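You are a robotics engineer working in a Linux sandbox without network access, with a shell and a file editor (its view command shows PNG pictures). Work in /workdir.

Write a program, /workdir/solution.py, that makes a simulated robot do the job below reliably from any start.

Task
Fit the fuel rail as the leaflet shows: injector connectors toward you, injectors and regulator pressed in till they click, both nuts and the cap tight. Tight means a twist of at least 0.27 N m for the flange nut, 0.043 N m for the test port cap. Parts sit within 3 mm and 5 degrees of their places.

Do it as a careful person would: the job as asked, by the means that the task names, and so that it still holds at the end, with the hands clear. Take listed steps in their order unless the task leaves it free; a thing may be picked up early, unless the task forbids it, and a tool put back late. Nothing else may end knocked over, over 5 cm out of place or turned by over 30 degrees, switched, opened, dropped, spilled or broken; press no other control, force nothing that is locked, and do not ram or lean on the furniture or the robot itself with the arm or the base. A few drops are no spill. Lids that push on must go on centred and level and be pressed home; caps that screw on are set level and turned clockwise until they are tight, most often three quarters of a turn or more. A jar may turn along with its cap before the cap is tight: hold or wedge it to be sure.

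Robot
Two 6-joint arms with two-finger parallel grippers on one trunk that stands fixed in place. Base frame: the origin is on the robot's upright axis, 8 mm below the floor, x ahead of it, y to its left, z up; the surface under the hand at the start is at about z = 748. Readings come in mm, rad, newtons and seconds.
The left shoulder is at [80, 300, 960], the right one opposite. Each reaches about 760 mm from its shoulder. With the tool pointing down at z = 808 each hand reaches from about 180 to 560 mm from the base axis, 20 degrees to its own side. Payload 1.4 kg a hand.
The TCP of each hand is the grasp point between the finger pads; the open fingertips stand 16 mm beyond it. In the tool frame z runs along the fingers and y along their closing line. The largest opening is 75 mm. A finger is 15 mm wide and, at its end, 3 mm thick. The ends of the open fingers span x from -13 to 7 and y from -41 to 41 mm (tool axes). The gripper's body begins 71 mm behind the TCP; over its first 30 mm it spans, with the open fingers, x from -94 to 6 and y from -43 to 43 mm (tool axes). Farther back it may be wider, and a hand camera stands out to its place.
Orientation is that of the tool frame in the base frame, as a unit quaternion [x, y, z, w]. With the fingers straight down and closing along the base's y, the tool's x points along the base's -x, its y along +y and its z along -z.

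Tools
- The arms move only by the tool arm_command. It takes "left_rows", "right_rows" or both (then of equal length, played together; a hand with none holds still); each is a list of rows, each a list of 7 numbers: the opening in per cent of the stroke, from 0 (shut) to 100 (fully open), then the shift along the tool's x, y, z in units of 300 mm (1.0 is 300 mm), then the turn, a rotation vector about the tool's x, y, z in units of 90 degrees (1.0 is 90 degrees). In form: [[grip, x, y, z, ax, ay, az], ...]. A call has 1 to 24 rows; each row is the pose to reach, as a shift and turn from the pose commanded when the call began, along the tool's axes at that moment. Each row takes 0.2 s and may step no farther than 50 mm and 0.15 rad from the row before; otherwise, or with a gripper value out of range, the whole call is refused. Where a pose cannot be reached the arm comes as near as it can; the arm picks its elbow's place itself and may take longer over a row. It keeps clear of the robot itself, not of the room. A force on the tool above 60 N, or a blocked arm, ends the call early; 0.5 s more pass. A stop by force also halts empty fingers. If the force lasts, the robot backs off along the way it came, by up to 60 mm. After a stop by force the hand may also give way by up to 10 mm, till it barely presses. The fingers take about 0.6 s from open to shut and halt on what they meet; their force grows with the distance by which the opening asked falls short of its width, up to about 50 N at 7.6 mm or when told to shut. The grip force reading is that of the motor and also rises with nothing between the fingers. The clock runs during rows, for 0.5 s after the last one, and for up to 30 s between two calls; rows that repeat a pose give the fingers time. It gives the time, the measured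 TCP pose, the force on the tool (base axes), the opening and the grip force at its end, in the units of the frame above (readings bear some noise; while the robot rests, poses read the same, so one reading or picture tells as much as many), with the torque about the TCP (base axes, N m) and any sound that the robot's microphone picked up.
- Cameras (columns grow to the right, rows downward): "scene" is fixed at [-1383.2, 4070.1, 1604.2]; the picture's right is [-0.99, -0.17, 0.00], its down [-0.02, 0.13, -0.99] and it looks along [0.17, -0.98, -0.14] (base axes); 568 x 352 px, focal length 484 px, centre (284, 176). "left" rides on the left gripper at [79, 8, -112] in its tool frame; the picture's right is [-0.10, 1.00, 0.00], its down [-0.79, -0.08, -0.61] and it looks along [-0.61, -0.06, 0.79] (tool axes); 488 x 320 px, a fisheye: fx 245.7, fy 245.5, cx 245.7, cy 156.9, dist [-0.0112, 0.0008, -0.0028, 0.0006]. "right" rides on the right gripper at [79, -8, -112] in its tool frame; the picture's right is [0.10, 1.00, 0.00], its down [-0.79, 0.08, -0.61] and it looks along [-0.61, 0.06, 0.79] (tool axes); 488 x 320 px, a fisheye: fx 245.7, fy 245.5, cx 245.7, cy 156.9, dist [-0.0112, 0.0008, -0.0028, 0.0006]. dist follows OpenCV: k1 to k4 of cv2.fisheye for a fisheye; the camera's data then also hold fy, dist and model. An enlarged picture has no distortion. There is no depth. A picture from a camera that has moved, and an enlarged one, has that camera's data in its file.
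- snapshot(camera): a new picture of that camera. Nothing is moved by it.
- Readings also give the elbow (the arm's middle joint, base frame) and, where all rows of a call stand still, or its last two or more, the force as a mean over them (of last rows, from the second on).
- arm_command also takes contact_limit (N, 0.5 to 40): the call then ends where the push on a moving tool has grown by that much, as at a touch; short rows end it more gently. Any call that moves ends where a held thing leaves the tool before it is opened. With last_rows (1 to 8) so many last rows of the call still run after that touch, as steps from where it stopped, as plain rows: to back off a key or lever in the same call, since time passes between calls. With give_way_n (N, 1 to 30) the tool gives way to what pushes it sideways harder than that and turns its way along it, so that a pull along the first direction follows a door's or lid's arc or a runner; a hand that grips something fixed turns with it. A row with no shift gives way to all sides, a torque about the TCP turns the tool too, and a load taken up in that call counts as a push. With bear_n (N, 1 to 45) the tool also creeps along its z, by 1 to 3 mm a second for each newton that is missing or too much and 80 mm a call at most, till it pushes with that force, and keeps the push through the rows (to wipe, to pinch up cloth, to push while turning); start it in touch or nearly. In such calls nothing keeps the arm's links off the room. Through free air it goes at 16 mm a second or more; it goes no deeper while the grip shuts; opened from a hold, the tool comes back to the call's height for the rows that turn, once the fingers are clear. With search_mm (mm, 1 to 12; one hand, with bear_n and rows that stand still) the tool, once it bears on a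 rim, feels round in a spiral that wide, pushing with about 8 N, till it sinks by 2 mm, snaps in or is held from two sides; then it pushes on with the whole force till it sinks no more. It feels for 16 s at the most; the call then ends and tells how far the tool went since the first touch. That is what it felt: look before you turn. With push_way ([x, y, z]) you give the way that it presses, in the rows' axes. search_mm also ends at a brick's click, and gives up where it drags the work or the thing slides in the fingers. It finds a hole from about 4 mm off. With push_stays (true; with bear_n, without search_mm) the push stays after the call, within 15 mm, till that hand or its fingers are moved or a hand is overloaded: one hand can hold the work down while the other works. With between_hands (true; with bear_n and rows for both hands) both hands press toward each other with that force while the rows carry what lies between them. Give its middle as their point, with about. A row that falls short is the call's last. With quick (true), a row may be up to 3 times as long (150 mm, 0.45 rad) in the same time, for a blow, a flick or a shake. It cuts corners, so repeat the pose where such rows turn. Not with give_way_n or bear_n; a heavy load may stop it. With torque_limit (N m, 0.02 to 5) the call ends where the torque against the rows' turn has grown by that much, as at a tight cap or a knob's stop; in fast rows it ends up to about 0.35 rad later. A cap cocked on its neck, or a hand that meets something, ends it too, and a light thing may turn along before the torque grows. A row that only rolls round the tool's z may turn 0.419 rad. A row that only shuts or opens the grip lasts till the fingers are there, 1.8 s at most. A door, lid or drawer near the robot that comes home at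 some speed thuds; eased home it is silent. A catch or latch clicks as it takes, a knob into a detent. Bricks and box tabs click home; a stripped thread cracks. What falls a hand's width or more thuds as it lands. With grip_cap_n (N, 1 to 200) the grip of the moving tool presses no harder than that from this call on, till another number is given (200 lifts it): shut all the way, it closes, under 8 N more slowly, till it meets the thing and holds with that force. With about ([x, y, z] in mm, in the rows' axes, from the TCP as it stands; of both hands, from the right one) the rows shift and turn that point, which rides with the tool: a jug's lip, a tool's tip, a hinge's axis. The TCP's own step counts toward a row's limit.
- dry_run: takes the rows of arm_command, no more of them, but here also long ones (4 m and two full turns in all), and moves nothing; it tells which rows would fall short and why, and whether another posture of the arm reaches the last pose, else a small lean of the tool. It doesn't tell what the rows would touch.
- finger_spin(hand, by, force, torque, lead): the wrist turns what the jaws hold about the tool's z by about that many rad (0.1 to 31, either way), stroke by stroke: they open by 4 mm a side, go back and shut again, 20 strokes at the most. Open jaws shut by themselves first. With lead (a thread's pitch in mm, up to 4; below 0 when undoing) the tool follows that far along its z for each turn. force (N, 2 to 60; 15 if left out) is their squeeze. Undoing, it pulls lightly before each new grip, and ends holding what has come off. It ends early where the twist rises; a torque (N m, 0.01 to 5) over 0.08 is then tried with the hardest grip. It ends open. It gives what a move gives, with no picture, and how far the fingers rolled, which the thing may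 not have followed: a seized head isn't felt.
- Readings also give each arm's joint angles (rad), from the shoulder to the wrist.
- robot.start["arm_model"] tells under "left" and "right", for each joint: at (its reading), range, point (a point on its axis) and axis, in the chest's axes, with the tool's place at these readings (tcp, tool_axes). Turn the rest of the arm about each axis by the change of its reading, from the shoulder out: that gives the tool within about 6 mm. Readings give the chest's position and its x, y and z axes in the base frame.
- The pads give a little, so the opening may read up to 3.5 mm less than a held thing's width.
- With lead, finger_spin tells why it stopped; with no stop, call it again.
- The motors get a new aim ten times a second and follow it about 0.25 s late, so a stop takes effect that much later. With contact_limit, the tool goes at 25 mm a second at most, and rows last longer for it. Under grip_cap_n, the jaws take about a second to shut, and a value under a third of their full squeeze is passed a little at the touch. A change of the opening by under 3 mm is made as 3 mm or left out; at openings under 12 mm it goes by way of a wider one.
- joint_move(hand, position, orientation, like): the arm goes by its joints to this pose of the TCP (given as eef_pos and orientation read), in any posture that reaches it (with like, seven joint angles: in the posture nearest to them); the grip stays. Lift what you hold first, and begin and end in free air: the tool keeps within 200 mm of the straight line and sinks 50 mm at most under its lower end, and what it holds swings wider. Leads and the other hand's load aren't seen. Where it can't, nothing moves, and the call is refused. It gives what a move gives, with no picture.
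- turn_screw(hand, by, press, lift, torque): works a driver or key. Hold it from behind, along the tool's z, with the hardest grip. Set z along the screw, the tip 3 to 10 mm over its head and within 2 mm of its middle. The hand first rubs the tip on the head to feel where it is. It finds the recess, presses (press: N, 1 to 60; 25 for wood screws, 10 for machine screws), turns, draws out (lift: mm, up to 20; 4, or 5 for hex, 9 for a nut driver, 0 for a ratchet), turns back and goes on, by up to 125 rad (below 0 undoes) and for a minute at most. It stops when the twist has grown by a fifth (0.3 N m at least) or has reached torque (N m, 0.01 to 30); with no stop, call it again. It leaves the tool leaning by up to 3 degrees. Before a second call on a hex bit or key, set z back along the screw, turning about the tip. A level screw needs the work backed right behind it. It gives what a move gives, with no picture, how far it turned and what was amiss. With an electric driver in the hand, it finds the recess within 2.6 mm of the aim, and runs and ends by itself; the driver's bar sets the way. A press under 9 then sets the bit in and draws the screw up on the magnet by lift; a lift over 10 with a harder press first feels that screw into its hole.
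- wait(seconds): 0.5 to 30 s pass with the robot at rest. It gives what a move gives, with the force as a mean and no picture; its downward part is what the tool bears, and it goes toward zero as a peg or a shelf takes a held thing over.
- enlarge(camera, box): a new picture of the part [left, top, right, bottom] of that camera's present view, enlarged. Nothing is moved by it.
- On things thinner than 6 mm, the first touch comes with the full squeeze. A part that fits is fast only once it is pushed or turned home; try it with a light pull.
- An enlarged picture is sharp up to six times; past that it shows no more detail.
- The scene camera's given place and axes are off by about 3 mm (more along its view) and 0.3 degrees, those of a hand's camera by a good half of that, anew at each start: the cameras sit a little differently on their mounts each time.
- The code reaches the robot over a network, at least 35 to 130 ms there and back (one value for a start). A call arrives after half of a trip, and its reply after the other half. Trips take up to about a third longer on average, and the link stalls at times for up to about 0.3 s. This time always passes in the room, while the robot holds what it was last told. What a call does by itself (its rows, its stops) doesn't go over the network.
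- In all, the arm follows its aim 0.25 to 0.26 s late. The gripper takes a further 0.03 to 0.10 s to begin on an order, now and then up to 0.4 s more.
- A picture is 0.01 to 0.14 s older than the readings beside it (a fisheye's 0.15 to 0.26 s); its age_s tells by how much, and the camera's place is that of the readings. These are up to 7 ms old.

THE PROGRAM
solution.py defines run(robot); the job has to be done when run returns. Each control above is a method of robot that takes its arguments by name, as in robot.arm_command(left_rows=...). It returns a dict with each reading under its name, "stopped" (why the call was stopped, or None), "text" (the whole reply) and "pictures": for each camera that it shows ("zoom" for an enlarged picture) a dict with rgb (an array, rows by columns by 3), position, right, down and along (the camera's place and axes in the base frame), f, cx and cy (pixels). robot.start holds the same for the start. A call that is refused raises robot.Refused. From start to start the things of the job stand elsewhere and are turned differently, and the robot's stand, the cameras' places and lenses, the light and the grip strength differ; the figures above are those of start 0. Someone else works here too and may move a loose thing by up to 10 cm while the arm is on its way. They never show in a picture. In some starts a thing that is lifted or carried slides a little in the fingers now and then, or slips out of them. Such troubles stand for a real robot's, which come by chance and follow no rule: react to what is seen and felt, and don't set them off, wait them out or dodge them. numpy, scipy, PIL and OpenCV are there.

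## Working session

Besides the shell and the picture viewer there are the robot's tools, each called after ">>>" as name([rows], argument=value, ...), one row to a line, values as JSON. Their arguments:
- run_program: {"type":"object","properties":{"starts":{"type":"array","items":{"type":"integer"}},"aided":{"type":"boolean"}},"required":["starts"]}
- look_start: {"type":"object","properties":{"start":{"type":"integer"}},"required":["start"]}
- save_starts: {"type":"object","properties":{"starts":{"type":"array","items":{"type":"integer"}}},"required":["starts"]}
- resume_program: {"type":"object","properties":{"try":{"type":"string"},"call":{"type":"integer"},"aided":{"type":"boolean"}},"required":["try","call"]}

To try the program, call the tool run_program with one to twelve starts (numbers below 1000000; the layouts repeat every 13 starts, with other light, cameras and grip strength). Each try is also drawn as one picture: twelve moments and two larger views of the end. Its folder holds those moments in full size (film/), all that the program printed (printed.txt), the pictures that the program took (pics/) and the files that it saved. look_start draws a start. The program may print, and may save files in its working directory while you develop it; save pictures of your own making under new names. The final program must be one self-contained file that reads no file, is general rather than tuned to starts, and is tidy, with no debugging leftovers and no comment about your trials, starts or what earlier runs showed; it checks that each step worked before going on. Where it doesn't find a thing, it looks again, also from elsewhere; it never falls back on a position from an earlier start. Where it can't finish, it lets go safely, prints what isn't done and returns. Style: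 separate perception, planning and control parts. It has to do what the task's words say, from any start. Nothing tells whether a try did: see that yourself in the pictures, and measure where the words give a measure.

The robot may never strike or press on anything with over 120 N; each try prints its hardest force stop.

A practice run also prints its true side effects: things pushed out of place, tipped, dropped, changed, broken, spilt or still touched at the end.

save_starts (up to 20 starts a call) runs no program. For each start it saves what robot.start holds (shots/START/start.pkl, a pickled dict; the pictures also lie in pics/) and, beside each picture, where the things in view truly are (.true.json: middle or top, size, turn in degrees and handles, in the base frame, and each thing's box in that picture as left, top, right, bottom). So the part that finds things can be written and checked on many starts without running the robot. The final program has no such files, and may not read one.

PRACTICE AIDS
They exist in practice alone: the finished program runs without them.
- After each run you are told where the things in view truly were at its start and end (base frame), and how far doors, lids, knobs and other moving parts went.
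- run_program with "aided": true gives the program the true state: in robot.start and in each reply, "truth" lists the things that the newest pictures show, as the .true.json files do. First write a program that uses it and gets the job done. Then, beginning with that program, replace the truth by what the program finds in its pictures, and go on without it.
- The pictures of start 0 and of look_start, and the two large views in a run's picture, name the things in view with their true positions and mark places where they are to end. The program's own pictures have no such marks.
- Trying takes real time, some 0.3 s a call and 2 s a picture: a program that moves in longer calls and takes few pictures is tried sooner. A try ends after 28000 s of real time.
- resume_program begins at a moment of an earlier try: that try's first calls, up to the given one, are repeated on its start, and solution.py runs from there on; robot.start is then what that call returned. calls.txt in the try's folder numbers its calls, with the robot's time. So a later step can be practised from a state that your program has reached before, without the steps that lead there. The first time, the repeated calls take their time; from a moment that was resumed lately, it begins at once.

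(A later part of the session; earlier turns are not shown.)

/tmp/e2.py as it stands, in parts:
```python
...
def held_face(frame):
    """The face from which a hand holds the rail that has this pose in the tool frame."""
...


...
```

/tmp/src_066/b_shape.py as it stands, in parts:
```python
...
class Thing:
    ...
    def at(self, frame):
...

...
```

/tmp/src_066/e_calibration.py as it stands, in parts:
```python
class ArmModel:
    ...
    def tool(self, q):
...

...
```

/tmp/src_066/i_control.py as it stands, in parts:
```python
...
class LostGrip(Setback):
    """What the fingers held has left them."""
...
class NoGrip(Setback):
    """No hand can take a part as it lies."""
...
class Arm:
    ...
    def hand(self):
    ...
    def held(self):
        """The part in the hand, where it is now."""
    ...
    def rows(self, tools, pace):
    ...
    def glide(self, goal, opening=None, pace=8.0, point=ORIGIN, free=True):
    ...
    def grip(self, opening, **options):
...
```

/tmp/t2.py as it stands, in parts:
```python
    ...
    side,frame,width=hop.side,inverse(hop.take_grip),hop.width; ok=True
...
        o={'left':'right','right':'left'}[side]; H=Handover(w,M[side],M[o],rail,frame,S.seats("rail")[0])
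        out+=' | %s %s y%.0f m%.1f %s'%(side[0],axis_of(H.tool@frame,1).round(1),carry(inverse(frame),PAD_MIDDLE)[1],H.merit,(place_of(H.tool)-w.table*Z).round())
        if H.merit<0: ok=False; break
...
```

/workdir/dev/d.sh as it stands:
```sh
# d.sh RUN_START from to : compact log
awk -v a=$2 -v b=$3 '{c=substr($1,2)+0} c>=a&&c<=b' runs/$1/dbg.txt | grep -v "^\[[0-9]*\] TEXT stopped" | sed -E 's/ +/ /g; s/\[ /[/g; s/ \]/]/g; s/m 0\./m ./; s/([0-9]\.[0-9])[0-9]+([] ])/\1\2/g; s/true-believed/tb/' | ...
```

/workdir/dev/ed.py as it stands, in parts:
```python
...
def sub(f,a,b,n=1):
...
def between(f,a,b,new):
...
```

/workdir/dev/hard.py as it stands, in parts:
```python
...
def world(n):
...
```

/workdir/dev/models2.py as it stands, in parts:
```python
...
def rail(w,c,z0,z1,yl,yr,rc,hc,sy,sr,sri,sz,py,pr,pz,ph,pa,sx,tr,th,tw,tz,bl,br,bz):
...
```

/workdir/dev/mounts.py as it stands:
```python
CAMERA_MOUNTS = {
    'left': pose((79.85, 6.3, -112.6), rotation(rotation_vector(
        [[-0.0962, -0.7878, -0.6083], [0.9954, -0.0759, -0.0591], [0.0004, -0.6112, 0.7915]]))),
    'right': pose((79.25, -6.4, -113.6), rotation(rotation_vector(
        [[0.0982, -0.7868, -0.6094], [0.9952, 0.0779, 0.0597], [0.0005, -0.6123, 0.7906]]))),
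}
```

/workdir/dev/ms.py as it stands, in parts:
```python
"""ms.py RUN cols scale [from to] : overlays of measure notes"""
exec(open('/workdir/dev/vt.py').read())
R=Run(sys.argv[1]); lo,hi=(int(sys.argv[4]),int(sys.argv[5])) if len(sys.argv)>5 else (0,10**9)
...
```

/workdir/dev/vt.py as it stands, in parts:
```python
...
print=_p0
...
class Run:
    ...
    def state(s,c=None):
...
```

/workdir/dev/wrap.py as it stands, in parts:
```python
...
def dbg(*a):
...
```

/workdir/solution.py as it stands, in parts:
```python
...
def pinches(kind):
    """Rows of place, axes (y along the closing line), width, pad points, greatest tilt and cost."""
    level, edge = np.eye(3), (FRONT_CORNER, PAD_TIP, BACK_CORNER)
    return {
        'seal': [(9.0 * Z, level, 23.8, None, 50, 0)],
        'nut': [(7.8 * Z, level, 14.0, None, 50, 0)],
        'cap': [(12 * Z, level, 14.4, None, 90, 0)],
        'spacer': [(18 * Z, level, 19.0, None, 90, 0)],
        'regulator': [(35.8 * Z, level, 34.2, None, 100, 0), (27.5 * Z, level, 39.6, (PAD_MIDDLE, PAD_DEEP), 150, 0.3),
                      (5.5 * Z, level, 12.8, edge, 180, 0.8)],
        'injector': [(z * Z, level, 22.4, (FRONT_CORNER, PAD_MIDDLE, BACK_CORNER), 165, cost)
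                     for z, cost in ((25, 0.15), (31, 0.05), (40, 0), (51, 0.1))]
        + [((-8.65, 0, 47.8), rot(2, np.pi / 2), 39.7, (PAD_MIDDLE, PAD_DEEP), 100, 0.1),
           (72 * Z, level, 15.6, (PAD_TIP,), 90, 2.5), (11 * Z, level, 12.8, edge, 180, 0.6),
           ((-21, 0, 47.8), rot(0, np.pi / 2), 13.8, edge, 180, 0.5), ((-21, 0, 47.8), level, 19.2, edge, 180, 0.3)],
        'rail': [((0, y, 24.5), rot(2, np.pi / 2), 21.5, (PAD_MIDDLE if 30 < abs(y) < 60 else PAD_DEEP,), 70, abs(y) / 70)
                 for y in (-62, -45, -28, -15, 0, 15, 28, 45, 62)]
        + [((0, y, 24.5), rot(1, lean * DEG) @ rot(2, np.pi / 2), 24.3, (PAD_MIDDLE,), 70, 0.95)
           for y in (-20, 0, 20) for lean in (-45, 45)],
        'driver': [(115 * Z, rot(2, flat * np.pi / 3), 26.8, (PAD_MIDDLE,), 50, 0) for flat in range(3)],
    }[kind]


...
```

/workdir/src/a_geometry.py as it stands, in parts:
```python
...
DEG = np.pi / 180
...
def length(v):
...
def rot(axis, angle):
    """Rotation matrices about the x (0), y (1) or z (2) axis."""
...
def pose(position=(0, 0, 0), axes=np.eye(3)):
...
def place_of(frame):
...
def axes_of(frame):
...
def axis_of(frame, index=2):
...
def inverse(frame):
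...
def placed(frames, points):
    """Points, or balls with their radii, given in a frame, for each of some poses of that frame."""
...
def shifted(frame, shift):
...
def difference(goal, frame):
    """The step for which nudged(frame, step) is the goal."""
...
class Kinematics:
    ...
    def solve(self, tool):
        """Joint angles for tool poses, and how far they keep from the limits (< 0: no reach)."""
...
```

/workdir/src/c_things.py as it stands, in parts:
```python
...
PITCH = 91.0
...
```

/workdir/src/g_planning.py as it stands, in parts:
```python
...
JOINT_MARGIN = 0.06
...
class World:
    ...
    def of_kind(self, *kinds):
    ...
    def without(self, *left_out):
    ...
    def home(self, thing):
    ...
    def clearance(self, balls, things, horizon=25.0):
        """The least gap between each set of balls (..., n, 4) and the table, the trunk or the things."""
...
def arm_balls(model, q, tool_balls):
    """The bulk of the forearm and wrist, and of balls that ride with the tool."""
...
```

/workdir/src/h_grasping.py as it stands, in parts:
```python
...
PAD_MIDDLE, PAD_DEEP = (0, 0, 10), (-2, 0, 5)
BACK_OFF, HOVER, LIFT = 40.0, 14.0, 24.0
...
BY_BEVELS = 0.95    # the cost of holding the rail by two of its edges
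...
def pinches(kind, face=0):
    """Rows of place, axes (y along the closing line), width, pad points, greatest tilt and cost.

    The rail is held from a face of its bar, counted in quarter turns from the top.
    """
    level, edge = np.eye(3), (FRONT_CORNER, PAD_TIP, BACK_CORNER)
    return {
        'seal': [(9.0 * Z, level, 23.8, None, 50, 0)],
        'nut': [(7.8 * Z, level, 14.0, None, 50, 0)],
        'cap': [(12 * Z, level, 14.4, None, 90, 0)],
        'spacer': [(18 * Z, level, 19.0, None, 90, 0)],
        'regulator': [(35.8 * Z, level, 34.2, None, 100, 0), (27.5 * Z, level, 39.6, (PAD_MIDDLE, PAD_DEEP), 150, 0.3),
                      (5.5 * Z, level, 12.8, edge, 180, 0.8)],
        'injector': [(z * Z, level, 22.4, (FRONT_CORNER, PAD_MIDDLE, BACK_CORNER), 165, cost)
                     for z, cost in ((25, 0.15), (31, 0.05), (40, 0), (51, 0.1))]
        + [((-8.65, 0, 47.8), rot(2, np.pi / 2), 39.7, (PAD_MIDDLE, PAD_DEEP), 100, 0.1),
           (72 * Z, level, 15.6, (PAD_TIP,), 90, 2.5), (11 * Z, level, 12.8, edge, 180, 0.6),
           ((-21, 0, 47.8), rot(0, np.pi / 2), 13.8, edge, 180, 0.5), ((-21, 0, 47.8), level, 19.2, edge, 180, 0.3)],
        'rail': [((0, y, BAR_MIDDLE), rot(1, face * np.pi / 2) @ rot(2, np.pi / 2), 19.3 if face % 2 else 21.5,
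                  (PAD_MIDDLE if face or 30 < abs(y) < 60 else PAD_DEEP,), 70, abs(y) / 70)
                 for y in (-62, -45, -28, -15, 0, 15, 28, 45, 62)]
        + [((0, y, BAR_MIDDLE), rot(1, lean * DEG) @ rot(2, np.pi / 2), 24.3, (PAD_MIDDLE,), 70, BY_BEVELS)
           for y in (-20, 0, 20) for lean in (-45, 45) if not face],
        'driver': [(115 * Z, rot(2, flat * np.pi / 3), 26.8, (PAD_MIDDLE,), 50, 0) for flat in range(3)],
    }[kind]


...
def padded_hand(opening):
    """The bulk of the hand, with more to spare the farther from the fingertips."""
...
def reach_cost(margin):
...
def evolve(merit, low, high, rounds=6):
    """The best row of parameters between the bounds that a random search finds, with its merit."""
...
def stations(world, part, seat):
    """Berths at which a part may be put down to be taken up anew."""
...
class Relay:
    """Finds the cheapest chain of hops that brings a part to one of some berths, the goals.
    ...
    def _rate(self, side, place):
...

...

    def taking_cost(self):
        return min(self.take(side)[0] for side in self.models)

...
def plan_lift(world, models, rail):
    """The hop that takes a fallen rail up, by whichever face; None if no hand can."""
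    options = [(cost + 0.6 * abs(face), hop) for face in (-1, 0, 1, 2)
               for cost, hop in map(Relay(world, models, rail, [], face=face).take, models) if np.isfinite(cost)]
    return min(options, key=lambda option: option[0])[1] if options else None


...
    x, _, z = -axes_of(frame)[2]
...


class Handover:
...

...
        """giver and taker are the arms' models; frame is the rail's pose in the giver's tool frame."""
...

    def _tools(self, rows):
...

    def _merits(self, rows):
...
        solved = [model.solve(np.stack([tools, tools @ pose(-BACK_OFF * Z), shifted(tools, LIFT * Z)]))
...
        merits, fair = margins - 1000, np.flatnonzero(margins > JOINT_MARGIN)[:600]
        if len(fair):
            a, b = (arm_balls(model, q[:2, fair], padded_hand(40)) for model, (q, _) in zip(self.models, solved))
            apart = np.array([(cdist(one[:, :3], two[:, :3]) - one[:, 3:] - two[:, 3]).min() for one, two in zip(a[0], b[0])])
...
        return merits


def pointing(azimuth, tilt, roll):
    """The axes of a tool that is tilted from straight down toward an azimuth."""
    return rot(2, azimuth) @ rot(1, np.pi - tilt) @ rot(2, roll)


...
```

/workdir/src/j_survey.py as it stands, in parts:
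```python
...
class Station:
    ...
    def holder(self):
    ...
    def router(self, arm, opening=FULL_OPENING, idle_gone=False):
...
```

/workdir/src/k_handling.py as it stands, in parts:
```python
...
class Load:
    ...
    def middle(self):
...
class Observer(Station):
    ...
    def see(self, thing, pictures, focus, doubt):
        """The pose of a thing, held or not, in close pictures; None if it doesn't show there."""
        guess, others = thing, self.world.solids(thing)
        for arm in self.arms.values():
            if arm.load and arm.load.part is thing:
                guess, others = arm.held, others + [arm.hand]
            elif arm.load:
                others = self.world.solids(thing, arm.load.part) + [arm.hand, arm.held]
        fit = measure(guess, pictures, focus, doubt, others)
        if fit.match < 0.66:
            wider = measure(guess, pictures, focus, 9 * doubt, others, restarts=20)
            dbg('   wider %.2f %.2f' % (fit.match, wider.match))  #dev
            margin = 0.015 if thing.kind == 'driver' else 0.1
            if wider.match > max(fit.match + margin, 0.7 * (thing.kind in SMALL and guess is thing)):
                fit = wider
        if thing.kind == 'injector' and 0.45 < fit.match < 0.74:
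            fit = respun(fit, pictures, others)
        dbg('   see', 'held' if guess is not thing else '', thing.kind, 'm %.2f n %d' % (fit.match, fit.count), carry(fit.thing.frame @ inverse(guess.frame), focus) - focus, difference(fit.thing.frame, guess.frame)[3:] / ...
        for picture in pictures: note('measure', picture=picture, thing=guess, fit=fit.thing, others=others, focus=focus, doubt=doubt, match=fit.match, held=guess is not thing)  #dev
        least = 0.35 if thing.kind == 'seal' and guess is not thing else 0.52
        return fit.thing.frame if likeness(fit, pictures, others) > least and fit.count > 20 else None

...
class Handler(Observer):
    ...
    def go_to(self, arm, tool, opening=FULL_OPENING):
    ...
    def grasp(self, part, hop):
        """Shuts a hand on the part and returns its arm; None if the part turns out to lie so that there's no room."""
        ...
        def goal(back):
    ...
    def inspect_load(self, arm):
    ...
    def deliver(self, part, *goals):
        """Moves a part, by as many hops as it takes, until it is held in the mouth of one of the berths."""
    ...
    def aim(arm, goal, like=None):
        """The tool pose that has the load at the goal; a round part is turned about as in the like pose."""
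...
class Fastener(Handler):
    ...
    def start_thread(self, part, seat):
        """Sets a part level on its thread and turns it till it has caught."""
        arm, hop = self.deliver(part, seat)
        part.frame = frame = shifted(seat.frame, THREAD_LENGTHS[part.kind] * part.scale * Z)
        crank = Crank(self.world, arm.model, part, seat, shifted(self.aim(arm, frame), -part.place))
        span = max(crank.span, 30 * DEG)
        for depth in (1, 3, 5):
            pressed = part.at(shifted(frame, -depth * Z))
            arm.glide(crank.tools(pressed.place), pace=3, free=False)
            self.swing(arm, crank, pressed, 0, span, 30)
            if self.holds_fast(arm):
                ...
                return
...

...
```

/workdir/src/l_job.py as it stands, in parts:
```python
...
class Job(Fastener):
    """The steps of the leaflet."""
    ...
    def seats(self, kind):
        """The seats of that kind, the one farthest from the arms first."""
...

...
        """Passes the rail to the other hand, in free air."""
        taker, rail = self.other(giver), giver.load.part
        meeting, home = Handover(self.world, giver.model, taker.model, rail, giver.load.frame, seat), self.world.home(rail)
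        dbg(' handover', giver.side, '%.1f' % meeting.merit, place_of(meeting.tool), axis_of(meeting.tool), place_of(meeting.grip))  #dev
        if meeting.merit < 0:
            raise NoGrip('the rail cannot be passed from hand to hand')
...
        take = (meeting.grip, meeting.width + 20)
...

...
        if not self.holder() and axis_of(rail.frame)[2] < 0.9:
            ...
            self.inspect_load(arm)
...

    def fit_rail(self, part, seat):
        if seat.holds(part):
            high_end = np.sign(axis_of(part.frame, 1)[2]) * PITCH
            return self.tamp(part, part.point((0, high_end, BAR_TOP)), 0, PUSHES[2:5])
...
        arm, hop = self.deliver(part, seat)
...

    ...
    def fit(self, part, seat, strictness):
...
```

```bash
cd /workdir && cat > /tmp/e3.py <<'EOF'
exec(open('/workdir/dev/ed.py').read())
between('h_grasping','class Handover:','def pointing(azimuth','''class Handover:
    """A pose in free air at which the other hand can take the held rail from the top, so as to bring it to its seat."""

    def __init__(self, world, giver, taker, rail, frame, seat):
        """giver and taker are the arms' models; frame is the rail's pose in the giver's tool frame."""
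        self.world, self.models, self.rail, self.held = world, (giver, taker), rail, rail.at(frame)
        relay = Relay(world, {'taker': taker}, rail, [seat, *stations(world, rail, seat)])
        self.grips, self.costs = relay.grips, relay.putting_costs('taker') + 3 * (relay.grips.costs >= BY_BEVELS)
        row, self.merit = evolve(self._merits, (0, 260, -130, 150, -1.9, 0, -2.1),
                                 (len(self.costs) - 0.01, 560, 130, 420, 1.9, 2, 2.1), 9)
        self.tool, way = self._tools(row[None])[0], int(row[0])
        self.grip, self.width = self.grips.tools[way, 0], self.grips.widths[way]

    def _tools(self, rows):
        return pose(rows[:, 1:4] + self.world.table * Z, pointing(*rows.T[4:]))

    def _merits(self, rows):
        gives, ways = self._tools(rows), rows[:, 0].astype(int)
        solved = [model.solve(np.stack([tools, tools @ pose(-BACK_OFF * Z), shifted(tools, LIFT * Z)]))
                  for model, tools in zip(self.models, (gives, gives @ self.held.frame @ self.grips.tools[ways, 0]))]
        margins = np.min([margin for _, margin in solved], axis=(0, 1)) - np.isinf(self.costs[ways])
        merits, fair = margins - 1000, np.flatnonzero(margins > JOINT_MARGIN)[:600]
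        if len(fair):
            a, b = (arm_balls(model, q[:2, fair], padded_hand(40)) for model, (q, _) in zip(self.models, solved))
            apart = np.array([(cdist(one[:, :3], two[:, :3]) - one[:, 3:] - two[:, 3]).min() for one, two in zip(a[0], b[0])])
            balls = np.concatenate([*a, *b, placed(gives[fair], self.held.balls())], axis=1)
            gaps = np.minimum([apart, self.world.clearance(balls, self.world.without(self.rail), 45)], 45) - 15
            merits[fair] = (6 + gaps.sum(axis=0) / 40 + np.minimum(gaps, 0).sum(axis=0) - 2 * reach_cost(margins[fair])
                            - self.costs[ways[fair]] - rows[fair, 3] / 400)
        return merits


''')
sub('h_grasping','''    def taking_cost(self):
''','''    def putting_costs(self, side):
        """For each way of holding the part, the cost for an arm of setting it down at the best of the goals."""
        for place in range(1, len(self.berths)):
            self._rate(side, place)
        return (self.costs[side][1:].T + [goal.fee for goal in self.goals]).min(axis=1) + self.grips.costs

    def taking_cost(self):
''')
sub('h_grasping','(PAD_MIDDLE if 30 < abs(y) < 60 else PAD_DEEP,)','(PAD_MIDDLE if face or 30 < abs(y) < 60 else PAD_DEEP,)')
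between('h_grasping','def held_face(frame):','class Handover:','''def held_from_top(frame):
    """Whether the rail that has this pose in the tool frame is held from its top, or at least by the bevels."""
    x, _, z = -axes_of(frame)[2]
    return abs(np.arctan2(x, z)) < 55 * DEG


''')
sub('l_job','def hand_over(self, giver):','def hand_over(self, giver, seat):')
sub('l_job','rail, giver.load.frame), self.world.home(rail)','rail, giver.load.frame, seat), self.world.home(rail)')
sub('l_job',"held_face(giver.load.frame), '%.1f' % meeting.merit, place_of(meeting.frame)","'%.1f' % meeting.merit, place_of(meeting.tool), axis_of(meeting.tool)")
sub('l_job','self.go_to(giver, self.aim(giver, meeting.frame))','self.go_to(giver, meeting.tool)')
sub('l_job','''    def turn_up(self, rail):
        """Takes up a rail that has fallen over, and passes it from hand to hand until it is held from the top."""''','''    def turn_up(self, rail, seat):
        """Takes up a rail that has fallen over, and passes it to the other hand to be held from the top."""''')
sub('l_job','''        while (arm := self.holder()) and held_face(arm.load.frame):
            self.hand_over(arm)''','''        if (arm := self.holder()) and not held_from_top(arm.load.frame):
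            self.hand_over(arm, seat)''')
sub('l_job','self.turn_up(part)','self.turn_up(part, seat)')
s=open('/tmp/t2.py').read()
s=s.replace('while held_face(frame):','while not held_from_top(frame):').replace('rail,frame)\n','rail,frame,S.seats("rail")[0])\n').replace("' | %s f%d y%.0f m%.1f %s'%(side[0],held_face(frame),","' | %s %s y%.0f m%.1f %s'%(side[0],axis_of(H.tool@frame,1).round(1),").replace('H.frame','H.tool')
open('/tmp/t2.py','w').write(s)
EOF
python3 /tmp/e3.py; cat dev/ed.py; (python3 /tmp/t2.py 0 066_start146 066_start143 066_start144 066_start145 > /tmp/o1 2>&1 & python3 /tmp/t2.py 1 066_start147 066_start148 066_start149 066_start150 > /tmp/o2 2>&1; wait); cat /tmp/o1 /tmp/o2 | sed -E 's/ +/ /g; s/066_start//'
```

```text
import re
def sub(f,a,b,n=1):
    f='/workdir/'+(f if '/' in f else f'src/{f}.py'); s=open(f).read(); assert a in s,(f,a); open(f,'w').write(s.replace(a,b,n))
def between(f,a,b,new):
    f='/workdir/'+(f if '/' in f else f'src/{f}.py'); s=open(f).read(); i=s.index(a); j=s.index(b,i+1) if b else len(s); open(f,'w').write(s[:i]+new+s[j:])
146 154 [339. -77.] | r [ 0.6 -0. 0.8] y0 m5.4 [318. 88. 186.] | y-57 2.6 2 hops 4s
146 -90 [359. -73.] | r [0.9 0.3 0.3] y0 m5.5 [386. -54. 188.] | y-55 2.6 2 hops 4s
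146 180 [338. -65.] | r [ 0.6 -0. 0.8] y0 m5.4 [318. 88. 186.] | y-57 2.6 2 hops 3s
143 154 [353. -36.] | l [ 1. 0. -0.3] y0 m5.4 [545. -93. 233.] | y-45 1.1 1 hops 2s
143 -90 [375. -76.] | r [ 0.5 -0.8 0.2] y0 m5.4 [ 327. -109. 150.] | y-60 3.6 2 hops 3s
143 180 [352. -50.] | r [ 0.9 -0.3 -0.4] y0 m5.1 [459. -9. 356.] | y-60 3.6 2 hops 2s
144 154 [ 258. -219.] | l [-0.9 -0. 0.4] y0 m5.9 [422. 81. 193.] | y57 1.0 1 hops 3s
144 -90 [ 278. -230.] | r [ 0.7 -0.7 0.1] y0 m5.3 [413. -17. 150.] | y-43 2.7 2 hops 3s
144 180 [ 255. -225.] | r [ 0.9 -0.4 -0.1] y0 m5.2 [349. -85. 289.] | y-57 2.6 2 hops 3s
145 154 [317. 126.] | l [1. 0.1 0. ] y0 m5.3 [409. -52. 266.] | y56 1.1 1 hops 3s
145 -90 [339. 133.] | l [-0.7 0.6 -0.4] y0 m5.4 [430. 127. 150.] | y39 2.7 2 hops 5s
145 180 [317. 114.] | l [1. 0.1 0. ] y0 m5.3 [409. -52. 266.] | y56 1.1 1 hops 2s
147 154 [349. -8.] | l [ 1. -0. 0.2] y-0 m5.4 [308. 39. 292.] | y60 3.5 2 hops 4s
147 -90 [370. -51.] | r [ 0.5 -0.9 0. ] y0 m5.5 [329. -82. 150.] | y-60 5.4 3 hops 3s
147 180 [347. -17.] | l [ 1. -0. 0.2] y-0 m5.4 [308. 39. 292.] | y60 3.5 2 hops 3s
148 154 [483. -32.] | l [ 0.9 0.1 -0.3] y0 m5.6 [325. 120. 162.] | y-39 4.0 2 hops 4s
148 -90 [462. -37.] | r [ 0.8 -0.6 0.2] y-0 m4.2 [385. 125. 150.] | y54 5.5 3 hops 3s
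148 180 [484. -31.] | r [-0.9 0.3 0.2] y-0 m5.3 [329. -18. 277.] | y51 1.3 1 hops 2s
149 154 [294. -71.] | l [ 0.3 0.3 -0.9] y0 m5.4 [309. -32. 221.] | y40 1.2 1 hops 2s
149 -90 [315. -59.] | l [-0.9 0.3 -0.2] y0 m5.6 [392. 51. 155.] | y40 2.7 2 hops 5s
149 180 [292. -75.] | r [-0.9 -0.1 0.4] y0 m5.3 [377. 69. 259.] | y-54 2.7 2 hops 4s
150 154 [363. -27.] | l [1. 0.2 0.1] y-0 m5.4 [444. 57. 235.] | y56 3.7 2 hops 3s
150 -90 [384. -25.] | r [ 0.3 -0.9 -0. ] y0 m5.4 [335. -87. 150.] | y-54 5.4 3 hops 3s
150 180 [361. -6.] | l [1. 0.2 0.1] y-0 m5.4 [444. 57. 235.] | y56 3.7 2 hops 3s
```

```bash
cd /workdir && cat > /tmp/e4.py <<'EOF'
exec(open('/workdir/dev/ed.py').read())
sub('k_handling','''        least = 0.35 if thing.kind == 'seal' and guess is not thing else 0.52
''','''        may_be_overturned = thing.kind == 'rail' and guess is thing and fit.thing.middle[2] < self.world.table + 90
        least = 0.35 if thing.kind == 'seal' and guess is not thing else 0.61 if may_be_overturned else 0.52
''')
EOF
grep -q may_be_overturned src/k_handling.py || python3 /tmp/e4.py
cat > dev/x13.py <<'EOF'
KINDS = ['seal', 'injector', 'spacer', 'rail']
EOF
python3 dev/build.py exp=dev/x6.py,dev/x13.py state=066_start146:629 && echo built
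```

```text
3971 lines
built
```

>>> resume_program(try="066_start146", call=629)

```text
start 146: the program ran to its end; ended at 1599 s after 81 calls; force stops 0; side effects: none; picture: runs/067_start146/film.png
truly, at the start (base frame, mm): injector seal middle [431.0, 234.0, 763.0], turned -67.0 degrees; injector seal middle [486.0, 257.0, 763.0], turned -67.0 degrees; injector seal middle [541.0, 281.0, 763.0], turned -67.0 degrees; injector seal middle [596.0, 304.0, 763.0], turned -67.0 degrees; fuel rail middle [395.0, -80.0, 754.0], turned -95.0 degrees; rail spacer middle [345.0, -320.0, 764.0], turned -91.0 degrees; rail spacer middle [404.0, -322.0, 764.0], turned -91.0 degrees; green injector middle [570.0, 87.0, 750.0], turned -110.0 degrees; green injector middle [668.0, 279.0, 741.0], turned -151.0 degrees; green injector middle [288.0, 255.0, 741.0], turned 179.0 degrees; green injector middle [512.0, 334.0, 741.0], turned -10.0 degrees; flange nut middle [343.0, -384.0, 755.0], turned -91.0 degrees; flange nut middle [403.0, -385.0, 755.0], turned -91.0 degrees; pressure regulator middle [469.0, -327.0, 767.0], turned -91.0 degrees; test port cap middle [468.0, -387.0, 759.0], turned -91.0 degrees; rail parts block middle [433.0, -354.0, 745.0], turned -91.0 degrees
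truly, at the end (base frame, mm): injector seal middle [493.0, -210.0, 802.0], turned -40.0 degrees; injector seal middle [491.0, -126.0, 802.0], turned -121.0 degrees; injector seal middle [488.0, 44.0, 802.0], turned 72.0 degrees; injector seal middle [490.0, -41.0, 802.0], turned -118.0 degrees; fuel rail middle [391.0, -51.0, 763.0], turned 94.0 degrees; rail spacer middle [532.0, -167.0, 851.0], turned -122.0 degrees; rail spacer middle [531.0, 2.0, 851.0], turned -104.0 degrees; green injector middle [480.0, 44.0, 826.0], turned -89.0 degrees; green injector middle [482.0, -41.0, 826.0], turned -89.0 degrees; green injector middle [484.0, -210.0, 826.0], turned -89.0 degrees; green injector middle [483.0, -126.0, 826.0], turned -89.0 degrees; flange nut middle [343.0, -384.0, 755.0], turned -91.0 degrees; flange nut middle [403.0, -385.0, 755.0], turned -91.0 degrees; pressure regulator middle [469.0, -327.0, 767.0], turned -91.0 degrees; test port cap middle [468.0, -387.0, 759.0], turned -91.0 degrees; nut driver middle [465.0, -521.0, 804.0], turned -88.0 degrees
UNDONE ['1 rail', '2 nut', '1 cap', '1 regulator']
```

```bash
cd /workdir; W=170 bash dev/d.sh 067_start146 0 2000 | head -90
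```

```text
[629] plan rail 1.0 R(20/0>19/0)
[632] see rail m .78 n 565 [0.7 1.3 -2.6] [0.1 0.0 0.0]
[632] room 9.0 1.0 [-0.7 -1.3 4.4]
[634] see rail m .78 n 597 [-0.0 0.4 -0.2] [0.1 0.0 -0.0]
[635] at grip [-0.4 -0.8 -0.2] [-4.1 -1.6 2.3]
[636] gripped 19.9 19.9 [-0.3 -0.6 0.0] [-1.6 -1.4 -0.0]
[638] see held rail m .78 n 471 [-0.0 -0.1 0.1] [-0.0 -0.0 0.0]
[639] SETBACK the right arm was stopped: stopped in row 11 (right hand): the held thing left the tool; the commanded pose is now the measured one 
[643] wider 0.3 0.44
[643] see rail m .44 n 534 [4.7 -11.8 -20.1] [-17.4 8.5 2.4]
[645] patch [440. -100. 757.6] 8 8 8
[648] patch [440. -100. 757.6] 8 8 8
[648] rail 0.40
[650] patch [465. -125. 800.2] 24 34 21
[652] patch [515. -125. 800.1] 6 12 5
[654] patch [340. -75. 752.0] 3 6 3
[656] patch [515. -25. 795.5] 2 3 2
[658] patch [565. -150. 757.6] 1 1 1
[658] rail 0.65
[663] see rail m .77 n 469 [-2.2 -1.0 -3.1] [-0.5 -0.2 -0.3]
[663] room 4.8 0.2 [2.2 1.0 3.1]
[665] see rail m .76 n 443 [-0.1 -0.0 -0.4] [-0.2 0.0 0.0]
[668] at grip [0.3 -0.8 -0.4] [0.5 -1. 0.8]
[669] gripped 17.6 17.9 [-0.0 -0.5 -0.2] [-0.8 -0.0 1.4]
[671] see held rail m .75 n 338 [-0.0 0.2 -0.1] [1.0 -0.0 -0.1]
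[671] handover left 5.6 [414.5 126.5 886.0] [-0.1 -0.5 -0.8] [0. 45.1 32.1]
[676] see held rail m .74 n 390 [1.1 3.3 -1.5] [0.0 -0.9 0.8]
[676] room 9.0 0.2 [-1.1 -3.3 1.5]
[678] see held rail m .78 n 396 [0.6 0.3 0.1] [0.0 -1.1 0.4]
[679] at grip [0.6 -0.1 0.2] [-2.1 -4.2 0.8]
[681] gripped 21.4 19.9 [-0.1 0.7 -0.8] [-2.7 -4.7 1.2]
[685] see held rail m .78 n 317 [0.6 0.2 -0.4] [1.1 3.1 3.2]
[685] plan rail inf 
[685] SETBACK there is no way to bring the rail to its place 
[686] plan rail inf 
[686] SETBACK there is no way to bring the rail to its place 
[687] plan rail inf 
[687] SETBACK there is no way to bring the rail to its place 
[688] plan rail inf 
[688] SETBACK there is no way to bring the rail to its place 
[689] plan rail inf 
[689] SETBACK there is no way to bring the rail to its place 
[690] plan rail inf 
[690] SETBACK there is no way to bring the rail to its place 
[691] plan rail inf 
[691] SETBACK there is no way to bring the rail to its place 
[692] plan rail inf 
[692] SETBACK there is no way to bring the rail to its place 
[693] plan rail inf 
[693] SETBACK there is no way to bring the rail to its place 
[694] plan rail inf 
[694] SETBACK there is no way to bring the rail to its place 
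[695] plan rail inf 
[695] SETBACK there is no way to bring the rail to its place 
[696] plan rail inf 
[696] SETBACK there is no way to bring the rail to its place 
[697] plan rail inf 
[697] SETBACK there is no way to bring the rail to its place 
[699] CHECKPOINT 699 rail cpu 25
[699] plan rail inf 
[707] UNDONE ['1 rail', '2 nut', '1 cap', '1 regulator']
[710] wall 191 cpu 31 calls wall 161
```

```bash
cd /workdir && cat > /tmp/t3.py <<'EOF'
exec(open('/workdir/dev/vt.py').read())
R=Run('067_start146/'); S=R.state(699); w=S.world; rail=w.of_kind('rail')[0]; M=S.calibration.models; a=S.holder(); seat=S.seats('rail')[0]
g=inverse(a.load.frame); print(a.side,g, w.home(rail), a.model.local)
st=stations(w,rail,seat); print(len(st))
r=Relay(w,M,rail,[seat,*st],(a.side,g,a.load.width,True))
c=r.putting_costs(a.side); d=np.array([length(difference(t,g)*[1,1,1,57,57,57]) for t in r.grips.tools[:,0]]); 
for k in np.argsort(d)[:4]: print(k,d[k].round(1),difference(r.grips.tools[k,0],g)*[1,1,1,57,57,57],c[k].round(2),r.costs[a.side][1:,k].round(1))
for k in np.argsort(d)[:2]: print(M[a.side].solve(seat.frame@r.grips.tools[k,0]))
EOF
python3 /tmp/t3.py; python3 dev/ms.py 067_start146 5 0.45 663,671,676,678,685
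```

```text
right [[ 0.01 -1.   -0.    0.17]
 [-0.91 -0.01 -0.42 46.97]
 [ 0.42  0.01 -0.91 33.04]
 [ 0.    0.    0.    1.  ]] [[  1.     0.09   0.   371.89]
 [ -0.09   1.    -0.   -86.32]
 [ -0.     0.     1.   734.7 ]
 [  0.     0.     0.     1.  ]] [-1.75 -3.7   1.35]
2
180 0.0 [0. 0. 0. 0. 0. 0.] inf [inf inf inf]
82 5.3 [-0.17 -1.84 -0.93  4.82 -0.34 -0.59] 1.44 [inf inf 0.3]
84 15.2 [-0.17 -3.52 -0.48 14.77 -0.28 -0.62] 1.15 [inf inf  0.]
96 18.2 [-0.17  9.4  -5.06 14.77 -0.28 -0.62] 1.4 [inf inf  0.]
(array([ 0.72,  1.36, -1.33,  1.8 , -0.31, -0.78]), np.float64(-0.6453672373466679))
(array([ 0.7 ,  1.33, -1.33,  1.76, -0.25, -0.81]), np.float64(-0.5374047532023678))
```

View /workdir/pics/a.png

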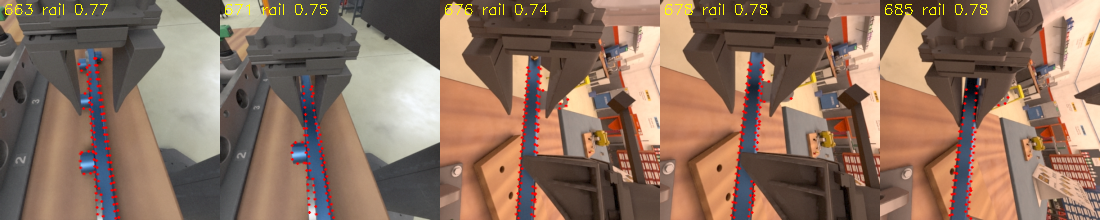

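```bash
cd /workdir && cat > /tmp/e5.py <<'EOF'
exec(open('/workdir/dev/ed.py').read())
between('h_grasping','def held_from_top(frame):','class Handover:','')
sub('h_grasping','''        self.grips, self.costs = relay.grips, relay.putting_costs('taker') + 3 * (relay.grips.costs >= BY_BEVELS)
''','''        self.grips, self.costs = relay.grips, self._tolerant(relay.grips, relay.putting_costs('taker'))
''')
sub('h_grasping','''    def _tools(self, rows):
        return pose(rows[:, 1:4]''','''    def _tolerant(self, grips, costs):
        """The costs, given that a grip turns out a little otherwise, and may then catch a cup or slip off the bevels."""
        tools = grips.tools[:, 0]
        misses = np.array([difference(tools, tool) for tool in tools])
        alike = (length(misses[..., :3]) < 5) & (length(misses[..., 3:]) < 11 * DEG)
        over_cup = np.abs(np.abs(place_of(tools)[:, 1]) / self.rail.scale - PITCH / 2) < 9
        return alike @ np.minimum(costs, 7) / alike.sum(axis=1) + 0.5 * over_cup + 3 * (grips.costs >= BY_BEVELS)

    def _tools(self, rows):
        return pose(rows[:, 1:4]''')
sub('h_grasping',''', axis=(0, 1)) - np.isinf(self.costs[ways])''',''', axis=(0, 1))''')
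between('l_job','    def turn_up(self','    def fit_rail','''    def pick_up(self, rail):
        """Lifts the rail by whichever face a hand can get at, and returns that arm."""
        hop = plan_lift(self.world, self.calibration.models, rail)
        if not (arm := hop and self.grasp(rail, hop)):
            raise NoGrip('no hand can take the rail as it lies')
        arm.glide(shifted(arm.tool, LIFT * Z), pace=5)
        self.inspect_load(arm)
        return arm

''')
sub('l_job','''    def fit_rail(self, part, seat):
''','''    def fit_rail(self, part, seat):
        """A rail that has fallen over, or sits badly in the hand, is first passed to the other hand."""
''')
sub('l_job','''        self.turn_up(part, seat)
        arm, hop = self.deliver(part, seat)
''','''        try:
            arm, hop = self.deliver(part, seat)
        except NoGrip:
            self.hand_over(self.holder() or self.pick_up(part), seat)
            arm, hop = self.deliver(part, seat)
''')
sub('h_grasping','"""The hop that takes a fallen rail up, by whichever face;','"""The hop that only takes the rail up, by whichever face;')
s=open('/tmp/t2.py').read().replace('while not held_from_top(frame):','for _ in [0]:'); open('/tmp/t2.py','w').write(s)
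EOF
python3 /tmp/e5.py; (python3 /tmp/t2.py 0 066_start146 066_start143 > /tmp/o1 2>&1 & python3 /tmp/t2.py 1 066_start147 066_start150 > /tmp/o2 2>&1; wait); cat /tmp/o1 /tmp/o2 | sed -E 's/ +/ /g; s/066_start//'; python3 dev/build.py exp=dev/x6.py,dev/x13.py state=066_start146:629
```

```text
146 154 [339. -77.] | r [0.6 0. 0.8] y0 m5.4 [322. 86. 192.] | y-57 2.6 2 hops 5s
146 -90 [359. -73.] | r [ 0.4 -0.9 -0.2] y0 m5.4 [323. -85. 150.] | y-55 3.0 2 hops 3s
146 180 [338. -65.] | r [0.6 0. 0.8] y0 m5.4 [322. 86. 192.] | y-57 2.6 2 hops 4s
143 154 [353. -36.] | l [-1. -0.2 0.1] y0 m5.2 [281. 38. 320.] | y60 3.6 2 hops 3s
143 -90 [375. -76.] | r [ 0.6 -0.8 0.1] y0 m5.3 [323. -87. 150.] | y-61 3.5 2 hops 3s
143 180 [352. -50.] | r [ 0.9 -0.4 -0.1] y0 m5.0 [353. -64. 369.] | y-61 3.5 2 hops 2s
147 154 [349. -8.] | l [ 1. -0.1 -0.2] y-0 m5.3 [326. 7. 319.] | y60 3.5 2 hops 5s
147 -90 [370. -51.] | r [ 0.5 -0.9 -0.1] y0 m5.5 [352. -91. 150.] | y-60 5.4 3 hops 3s
147 180 [347. -17.] | l [ 1. -0.1 -0.2] y-0 m5.3 [326. 7. 319.] | y60 3.5 2 hops 4s
150 154 [363. -11.] | l [ 1. -0.1 0.2] y-0 m5.4 [407. -43. 231.] | y56 3.7 2 hops 3s
150 -90 [383. -14.] | l [-0.9 0.4 -0.2] y0 m5.6 [391. 110. 171.] | y54 3.7 2 hops 3s
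150 180 [362. -13.] | l [ 1. -0.1 0.2] y-0 m5.4 [407. -43. 231.] | y56 3.7 2 hops 2s
3975 lines
```

>>> resume_program(try="066_start146", call=629)

```text
start 146: the program ran to its end; ended at 1471 s after 37 calls; force stops 0; side effects: none; picture: runs/068_start146/film.png
truly, at the start (base frame, mm): injector seal middle [431.0, 234.0, 763.0], turned -67.0 degrees; injector seal middle [486.0, 257.0, 763.0], turned -67.0 degrees; injector seal middle [541.0, 281.0, 763.0], turned -67.0 degrees; injector seal middle [596.0, 304.0, 763.0], turned -67.0 degrees; fuel rail middle [395.0, -80.0, 754.0], turned -95.0 degrees; rail spacer middle [345.0, -320.0, 764.0], turned -91.0 degrees; rail spacer middle [404.0, -322.0, 764.0], turned -91.0 degrees; green injector middle [570.0, 87.0, 750.0], turned -110.0 degrees; green injector middle [668.0, 279.0, 741.0], turned -151.0 degrees; green injector middle [288.0, 255.0, 741.0], turned 179.0 degrees; green injector middle [512.0, 334.0, 741.0], turned -10.0 degrees; flange nut middle [343.0, -384.0, 755.0], turned -91.0 degrees; flange nut middle [403.0, -385.0, 755.0], turned -91.0 degrees; pressure regulator middle [469.0, -327.0, 767.0], turned -91.0 degrees; test port cap middle [468.0, -387.0, 759.0], turned -91.0 degrees; rail parts block middle [433.0, -354.0, 745.0], turned -91.0 degrees
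truly, at the end (base frame, mm): injector seal middle [493.0, -210.0, 802.0], turned -40.0 degrees; injector seal middle [491.0, -126.0, 802.0], turned -121.0 degrees; injector seal middle [488.0, 44.0, 802.0], turned 72.0 degrees; injector seal middle [490.0, -41.0, 802.0], turned -118.0 degrees; fuel rail middle [511.0, -71.0, 872.0], turned -89.0 degrees; rail spacer middle [531.0, 2.0, 851.0], turned -104.0 degrees; green injector middle [480.0, 44.0, 826.0], turned -89.0 degrees; green injector middle [482.0, -41.0, 826.0], turned -89.0 degrees; green injector middle [484.0, -210.0, 826.0], turned -89.0 degrees; green injector middle [483.0, -126.0, 826.0], turned -89.0 degrees; flange nut middle [343.0, -384.0, 755.0], turned -91.0 degrees; flange nut middle [403.0, -385.0, 755.0], turned -91.0 degrees; pressure regulator middle [469.0, -327.0, 767.0], turned -91.0 degrees; test port cap middle [468.0, -387.0, 759.0], turned -91.0 degrees; nut driver middle [465.0, -521.0, 804.0], turned -88.0 degrees; rail parts block middle [433.0, -354.0, 745.0], turned -91.0 degrees
UNDONE ['2 nut', '1 cap', '1 regulator']
```

```bash
cd /workdir && cat > dev/x14.py <<'EOF'
KINDS = ['seal', 'injector', 'spacer', 'rail']
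DROPS = [('home', -55, 45), ('home', -75, 110), ('seat', 0, 50)]
_set_down = Job.set_down
def _dropping(self, arm, hop):
    part = arm.load.part
    if part.kind != 'rail' or not DROPS or hop.berth.host is None: return _set_down(self, arm, hop)
    where, roll, height = DROPS.pop(0)
    base = hop.berth.frame @ pose((-15, 8, 0)) if where == 'seat' else pose(place_of(self.world.home(part)), axes_of(hop.berth.frame))
    for r in np.linspace(roll, 0, 12):
        tool = self.aim(arm, shifted(base, height * Z) @ pose(24 * Z, rot(1, r * DEG)) @ pose(-24 * Z))
        q, m = arm.model.solve(tool)
        if m > 0.05 and self.router(arm).gaps(q) > 5: break
    dbg('DROP', where, r, height)
    self.go_to(arm, tool)
    with suppress(Setback): arm.grip(60)
    arm.grip(60); arm.grip(0)
    raise LostGrip('dropped for a test')
Job.set_down = _dropping
EOF
python3 dev/build.py exp=dev/x6.py,dev/x14.py state=066_start146:629
```

```text
3992 lines
```

>>> resume_program(try="066_start146", call=629)

```text
start 146: the program ran to its end; ended at 1723 s after 132 calls; force stops 0; side effects: none; picture: runs/069_start146/film.png
truly, at the start (base frame, mm): injector seal middle [431.0, 234.0, 763.0], turned -67.0 degrees; injector seal middle [486.0, 257.0, 763.0], turned -67.0 degrees; injector seal middle [541.0, 281.0, 763.0], turned -67.0 degrees; injector seal middle [596.0, 304.0, 763.0], turned -67.0 degrees; fuel rail middle [395.0, -80.0, 754.0], turned -95.0 degrees; rail spacer middle [345.0, -320.0, 764.0], turned -91.0 degrees; rail spacer middle [404.0, -322.0, 764.0], turned -91.0 degrees; green injector middle [570.0, 87.0, 750.0], turned -110.0 degrees; green injector middle [668.0, 279.0, 741.0], turned -151.0 degrees; green injector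 middle [288.0, 255.0, 741.0], turned 179.0 degrees; green injector middle [512.0, 334.0, 741.0], turned -10.0 degrees; flange nut middle [343.0, -384.0, 755.0], turned -91.0 degrees; flange nut middle [403.0, -385.0, 755.0], turned -91.0 degrees; pressure regulator middle [469.0, -327.0, 767.0], turned -91.0 degrees; test port cap middle [468.0, -387.0, 759.0], turned -91.0 degrees; rail parts block middle [433.0, -354.0, 745.0], turned -91.0 degrees
truly, at the end (base frame, mm): injector seal middle [493.0, -210.0, 802.0], turned -40.0 degrees; injector seal middle [491.0, -126.0, 802.0], turned -121.0 degrees; injector seal middle [488.0, 44.0, 802.0], turned 72.0 degrees; injector seal middle [490.0, -41.0, 802.0], turned -118.0 degrees; fuel rail middle [511.0, -71.0, 872.0], turned -89.0 degrees; rail spacer middle [531.0, 2.0, 851.0], turned -99.0 degrees; green injector middle [480.0, 44.0, 826.0], turned -89.0 degrees; green injector middle [482.0, -41.0, 826.0], turned -89.0 degrees; green injector middle [484.0, -210.0, 826.0], turned -89.0 degrees; green injector middle [483.0, -126.0, 826.0], turned -89.0 degrees; flange nut middle [343.0, -384.0, 755.0], turned -91.0 degrees; flange nut middle [403.0, -385.0, 755.0], turned -91.0 degrees; pressure regulator middle [469.0, -327.0, 767.0], turned -91.0 degrees; test port cap middle [468.0, -387.0, 759.0], turned -91.0 degrees; nut driver middle [465.0, -521.0, 804.0], turned -88.0 degrees; rail parts block middle [433.0, -354.0, 745.0], turned -91.0 degrees
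UNDONE ['2 nut', '1 cap', '1 regulator']
```

```bash
cd /workdir; W=150 bash dev/d.sh 069_start146 0 3000 | grep -v "patch\|room\|wider\|see manifold\|at grip" | head -100
```

```text
[629] plan rail 1.0 R(20/0>19/0)
[632] see rail m .77 n 565 [0.4 1.5 -2.3] [0.2 0.0 0.1]
[634] see rail m .75 n 595 [0.5 -0.4 -0.4] [0.1 0.0 -0.2]
[636] gripped 19.9 19.9 [-0.2 -0.2 0.2] [-3.9 -2.1 0.1]
[638] see held rail m .75 n 476 [0.0 0.2 0.1] [-0.0 -0.2 0.0]
[638] DROP home -55.0 45
[642] SETBACK dropped for a test 
[646] see rail m .51 n 878 [-0.7 -8.8 -6.6] [-2.4 -14.3 -4.4]
[650] rail 0.38
[660] rail 0.27
[671] rail 0.57
[671] plan rail 1.0 R(20/0>19/0)
[674] see rail m .76 n 550 [1.3 1.2 -4.5] [0.1 0.1 -0.0]
[677] see rail m .72 n 596 [0.0 0.3 -0.7] [0.1 0.1 -0.1]
[679] gripped 19.9 19.9 [-0.1 -0.0 -0.5] [-0.0 -1.0 1.8]
[681] see held rail m .74 n 472 [-0.0 -0.4 0.5] [-0.2 -0.3 0.0]
[681] DROP home -68.1 110
[685] SETBACK dropped for a test 
[686] plan rail 1.0 R(20/0>20/0)
[686] DROP seat 0.0 50
[688] TEXT None ['heard: thud']
[690] SETBACK dropped for a test 
[694] see rail m .38 n 637 [-16.5 8.4 4.8] [1.3 -6.8 0.2]
[698] rail 0.30
[707] rail 0.71
[707] plan rail inf 
[711] see rail m .75 n 565 [-1.9 -0.8 -3.4] [-0.7 -1.1 -0.1]
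[713] see rail m .76 n 570 [-0.0 0.3 -0.4] [0.4 -1.2 0.0]
[717] gripped 19.5 19.9 [0.1 0.7 0.2] [-2.5 4.0 2.4]
[719] see held rail m .73 n 356 [0.2 -0.2 -0.4] [0.0 -0.0 0.3]
[719] handover left 5.5 [418.2 -46.1 999.1] [0.0 -1. 0.0] [-0. 53.2 26.0]
[723] see held rail m .78 n 452 [0.7 -6.4 -5.1] [-0.1 0.0 0.3]
[725] see held rail m .76 n 427 [1.4 -5.0 -2.0] [0.9 -0.1 0.3]
[727] gripped 19.9 19.9 [-0.8 0.3 -1.4] [1.5 -1.8 0.6]
[732] see held rail m .80 n 345 [0.0 0.1 -0.1] [-0.4 0.0 0.1]
[732] plan rail 1.0 R(29/0>29/0)
[739] at 6 [-0.6 0.1 6.7] [0.0 0.0 0.1] [0.6 0.7 -2.7]
[743] see held rail m .72 n 1908 [0.0 0.6 -0.1] [0.2 -0.1 -0.0]
[743] sight [-0.4 1.2 6.6] None
[744] at -3.5 [-0.4 -1.2 -3.8] [-0.0 0.1 -0.0] [0.1 -0.5 -2.2]
[745] at -7.0 [-0.8 -1.7 -7.6] [-0.3 0.0 -0.0] [0.3 -1.1 -1.5]
[748] lowered [-0.7 -2.4 -0.3] [-4. -2.9 -3.8]
[749] press 14 [0.4 -1.3 -4.4 -0.4 -0.1 -0.0] [2.2 1.1 15.7] 19.9
[750] press 20 [0.2 -1.6 -5.5 -0.6 0.1 -0.0] [-2.1 -1.1 18.9] 19.9
[751] press 27 [-0.8 -2.4 -7.9 -0.8 0.3 -0.0] [-4.2 -2.4 24.6] 19.9
[755] see rail m .80 n 505 [0.4 0.1 0.7] [0.2 -0.0 0.1]
[755] RESULT 1.2 mm .2 deg None
[756] CHECKPOINT 756 rail cpu 61
[758] UNDONE ['2 nut', '1 cap', '1 regulator']
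[761] wall 317 cpu 61 calls wall 258
```

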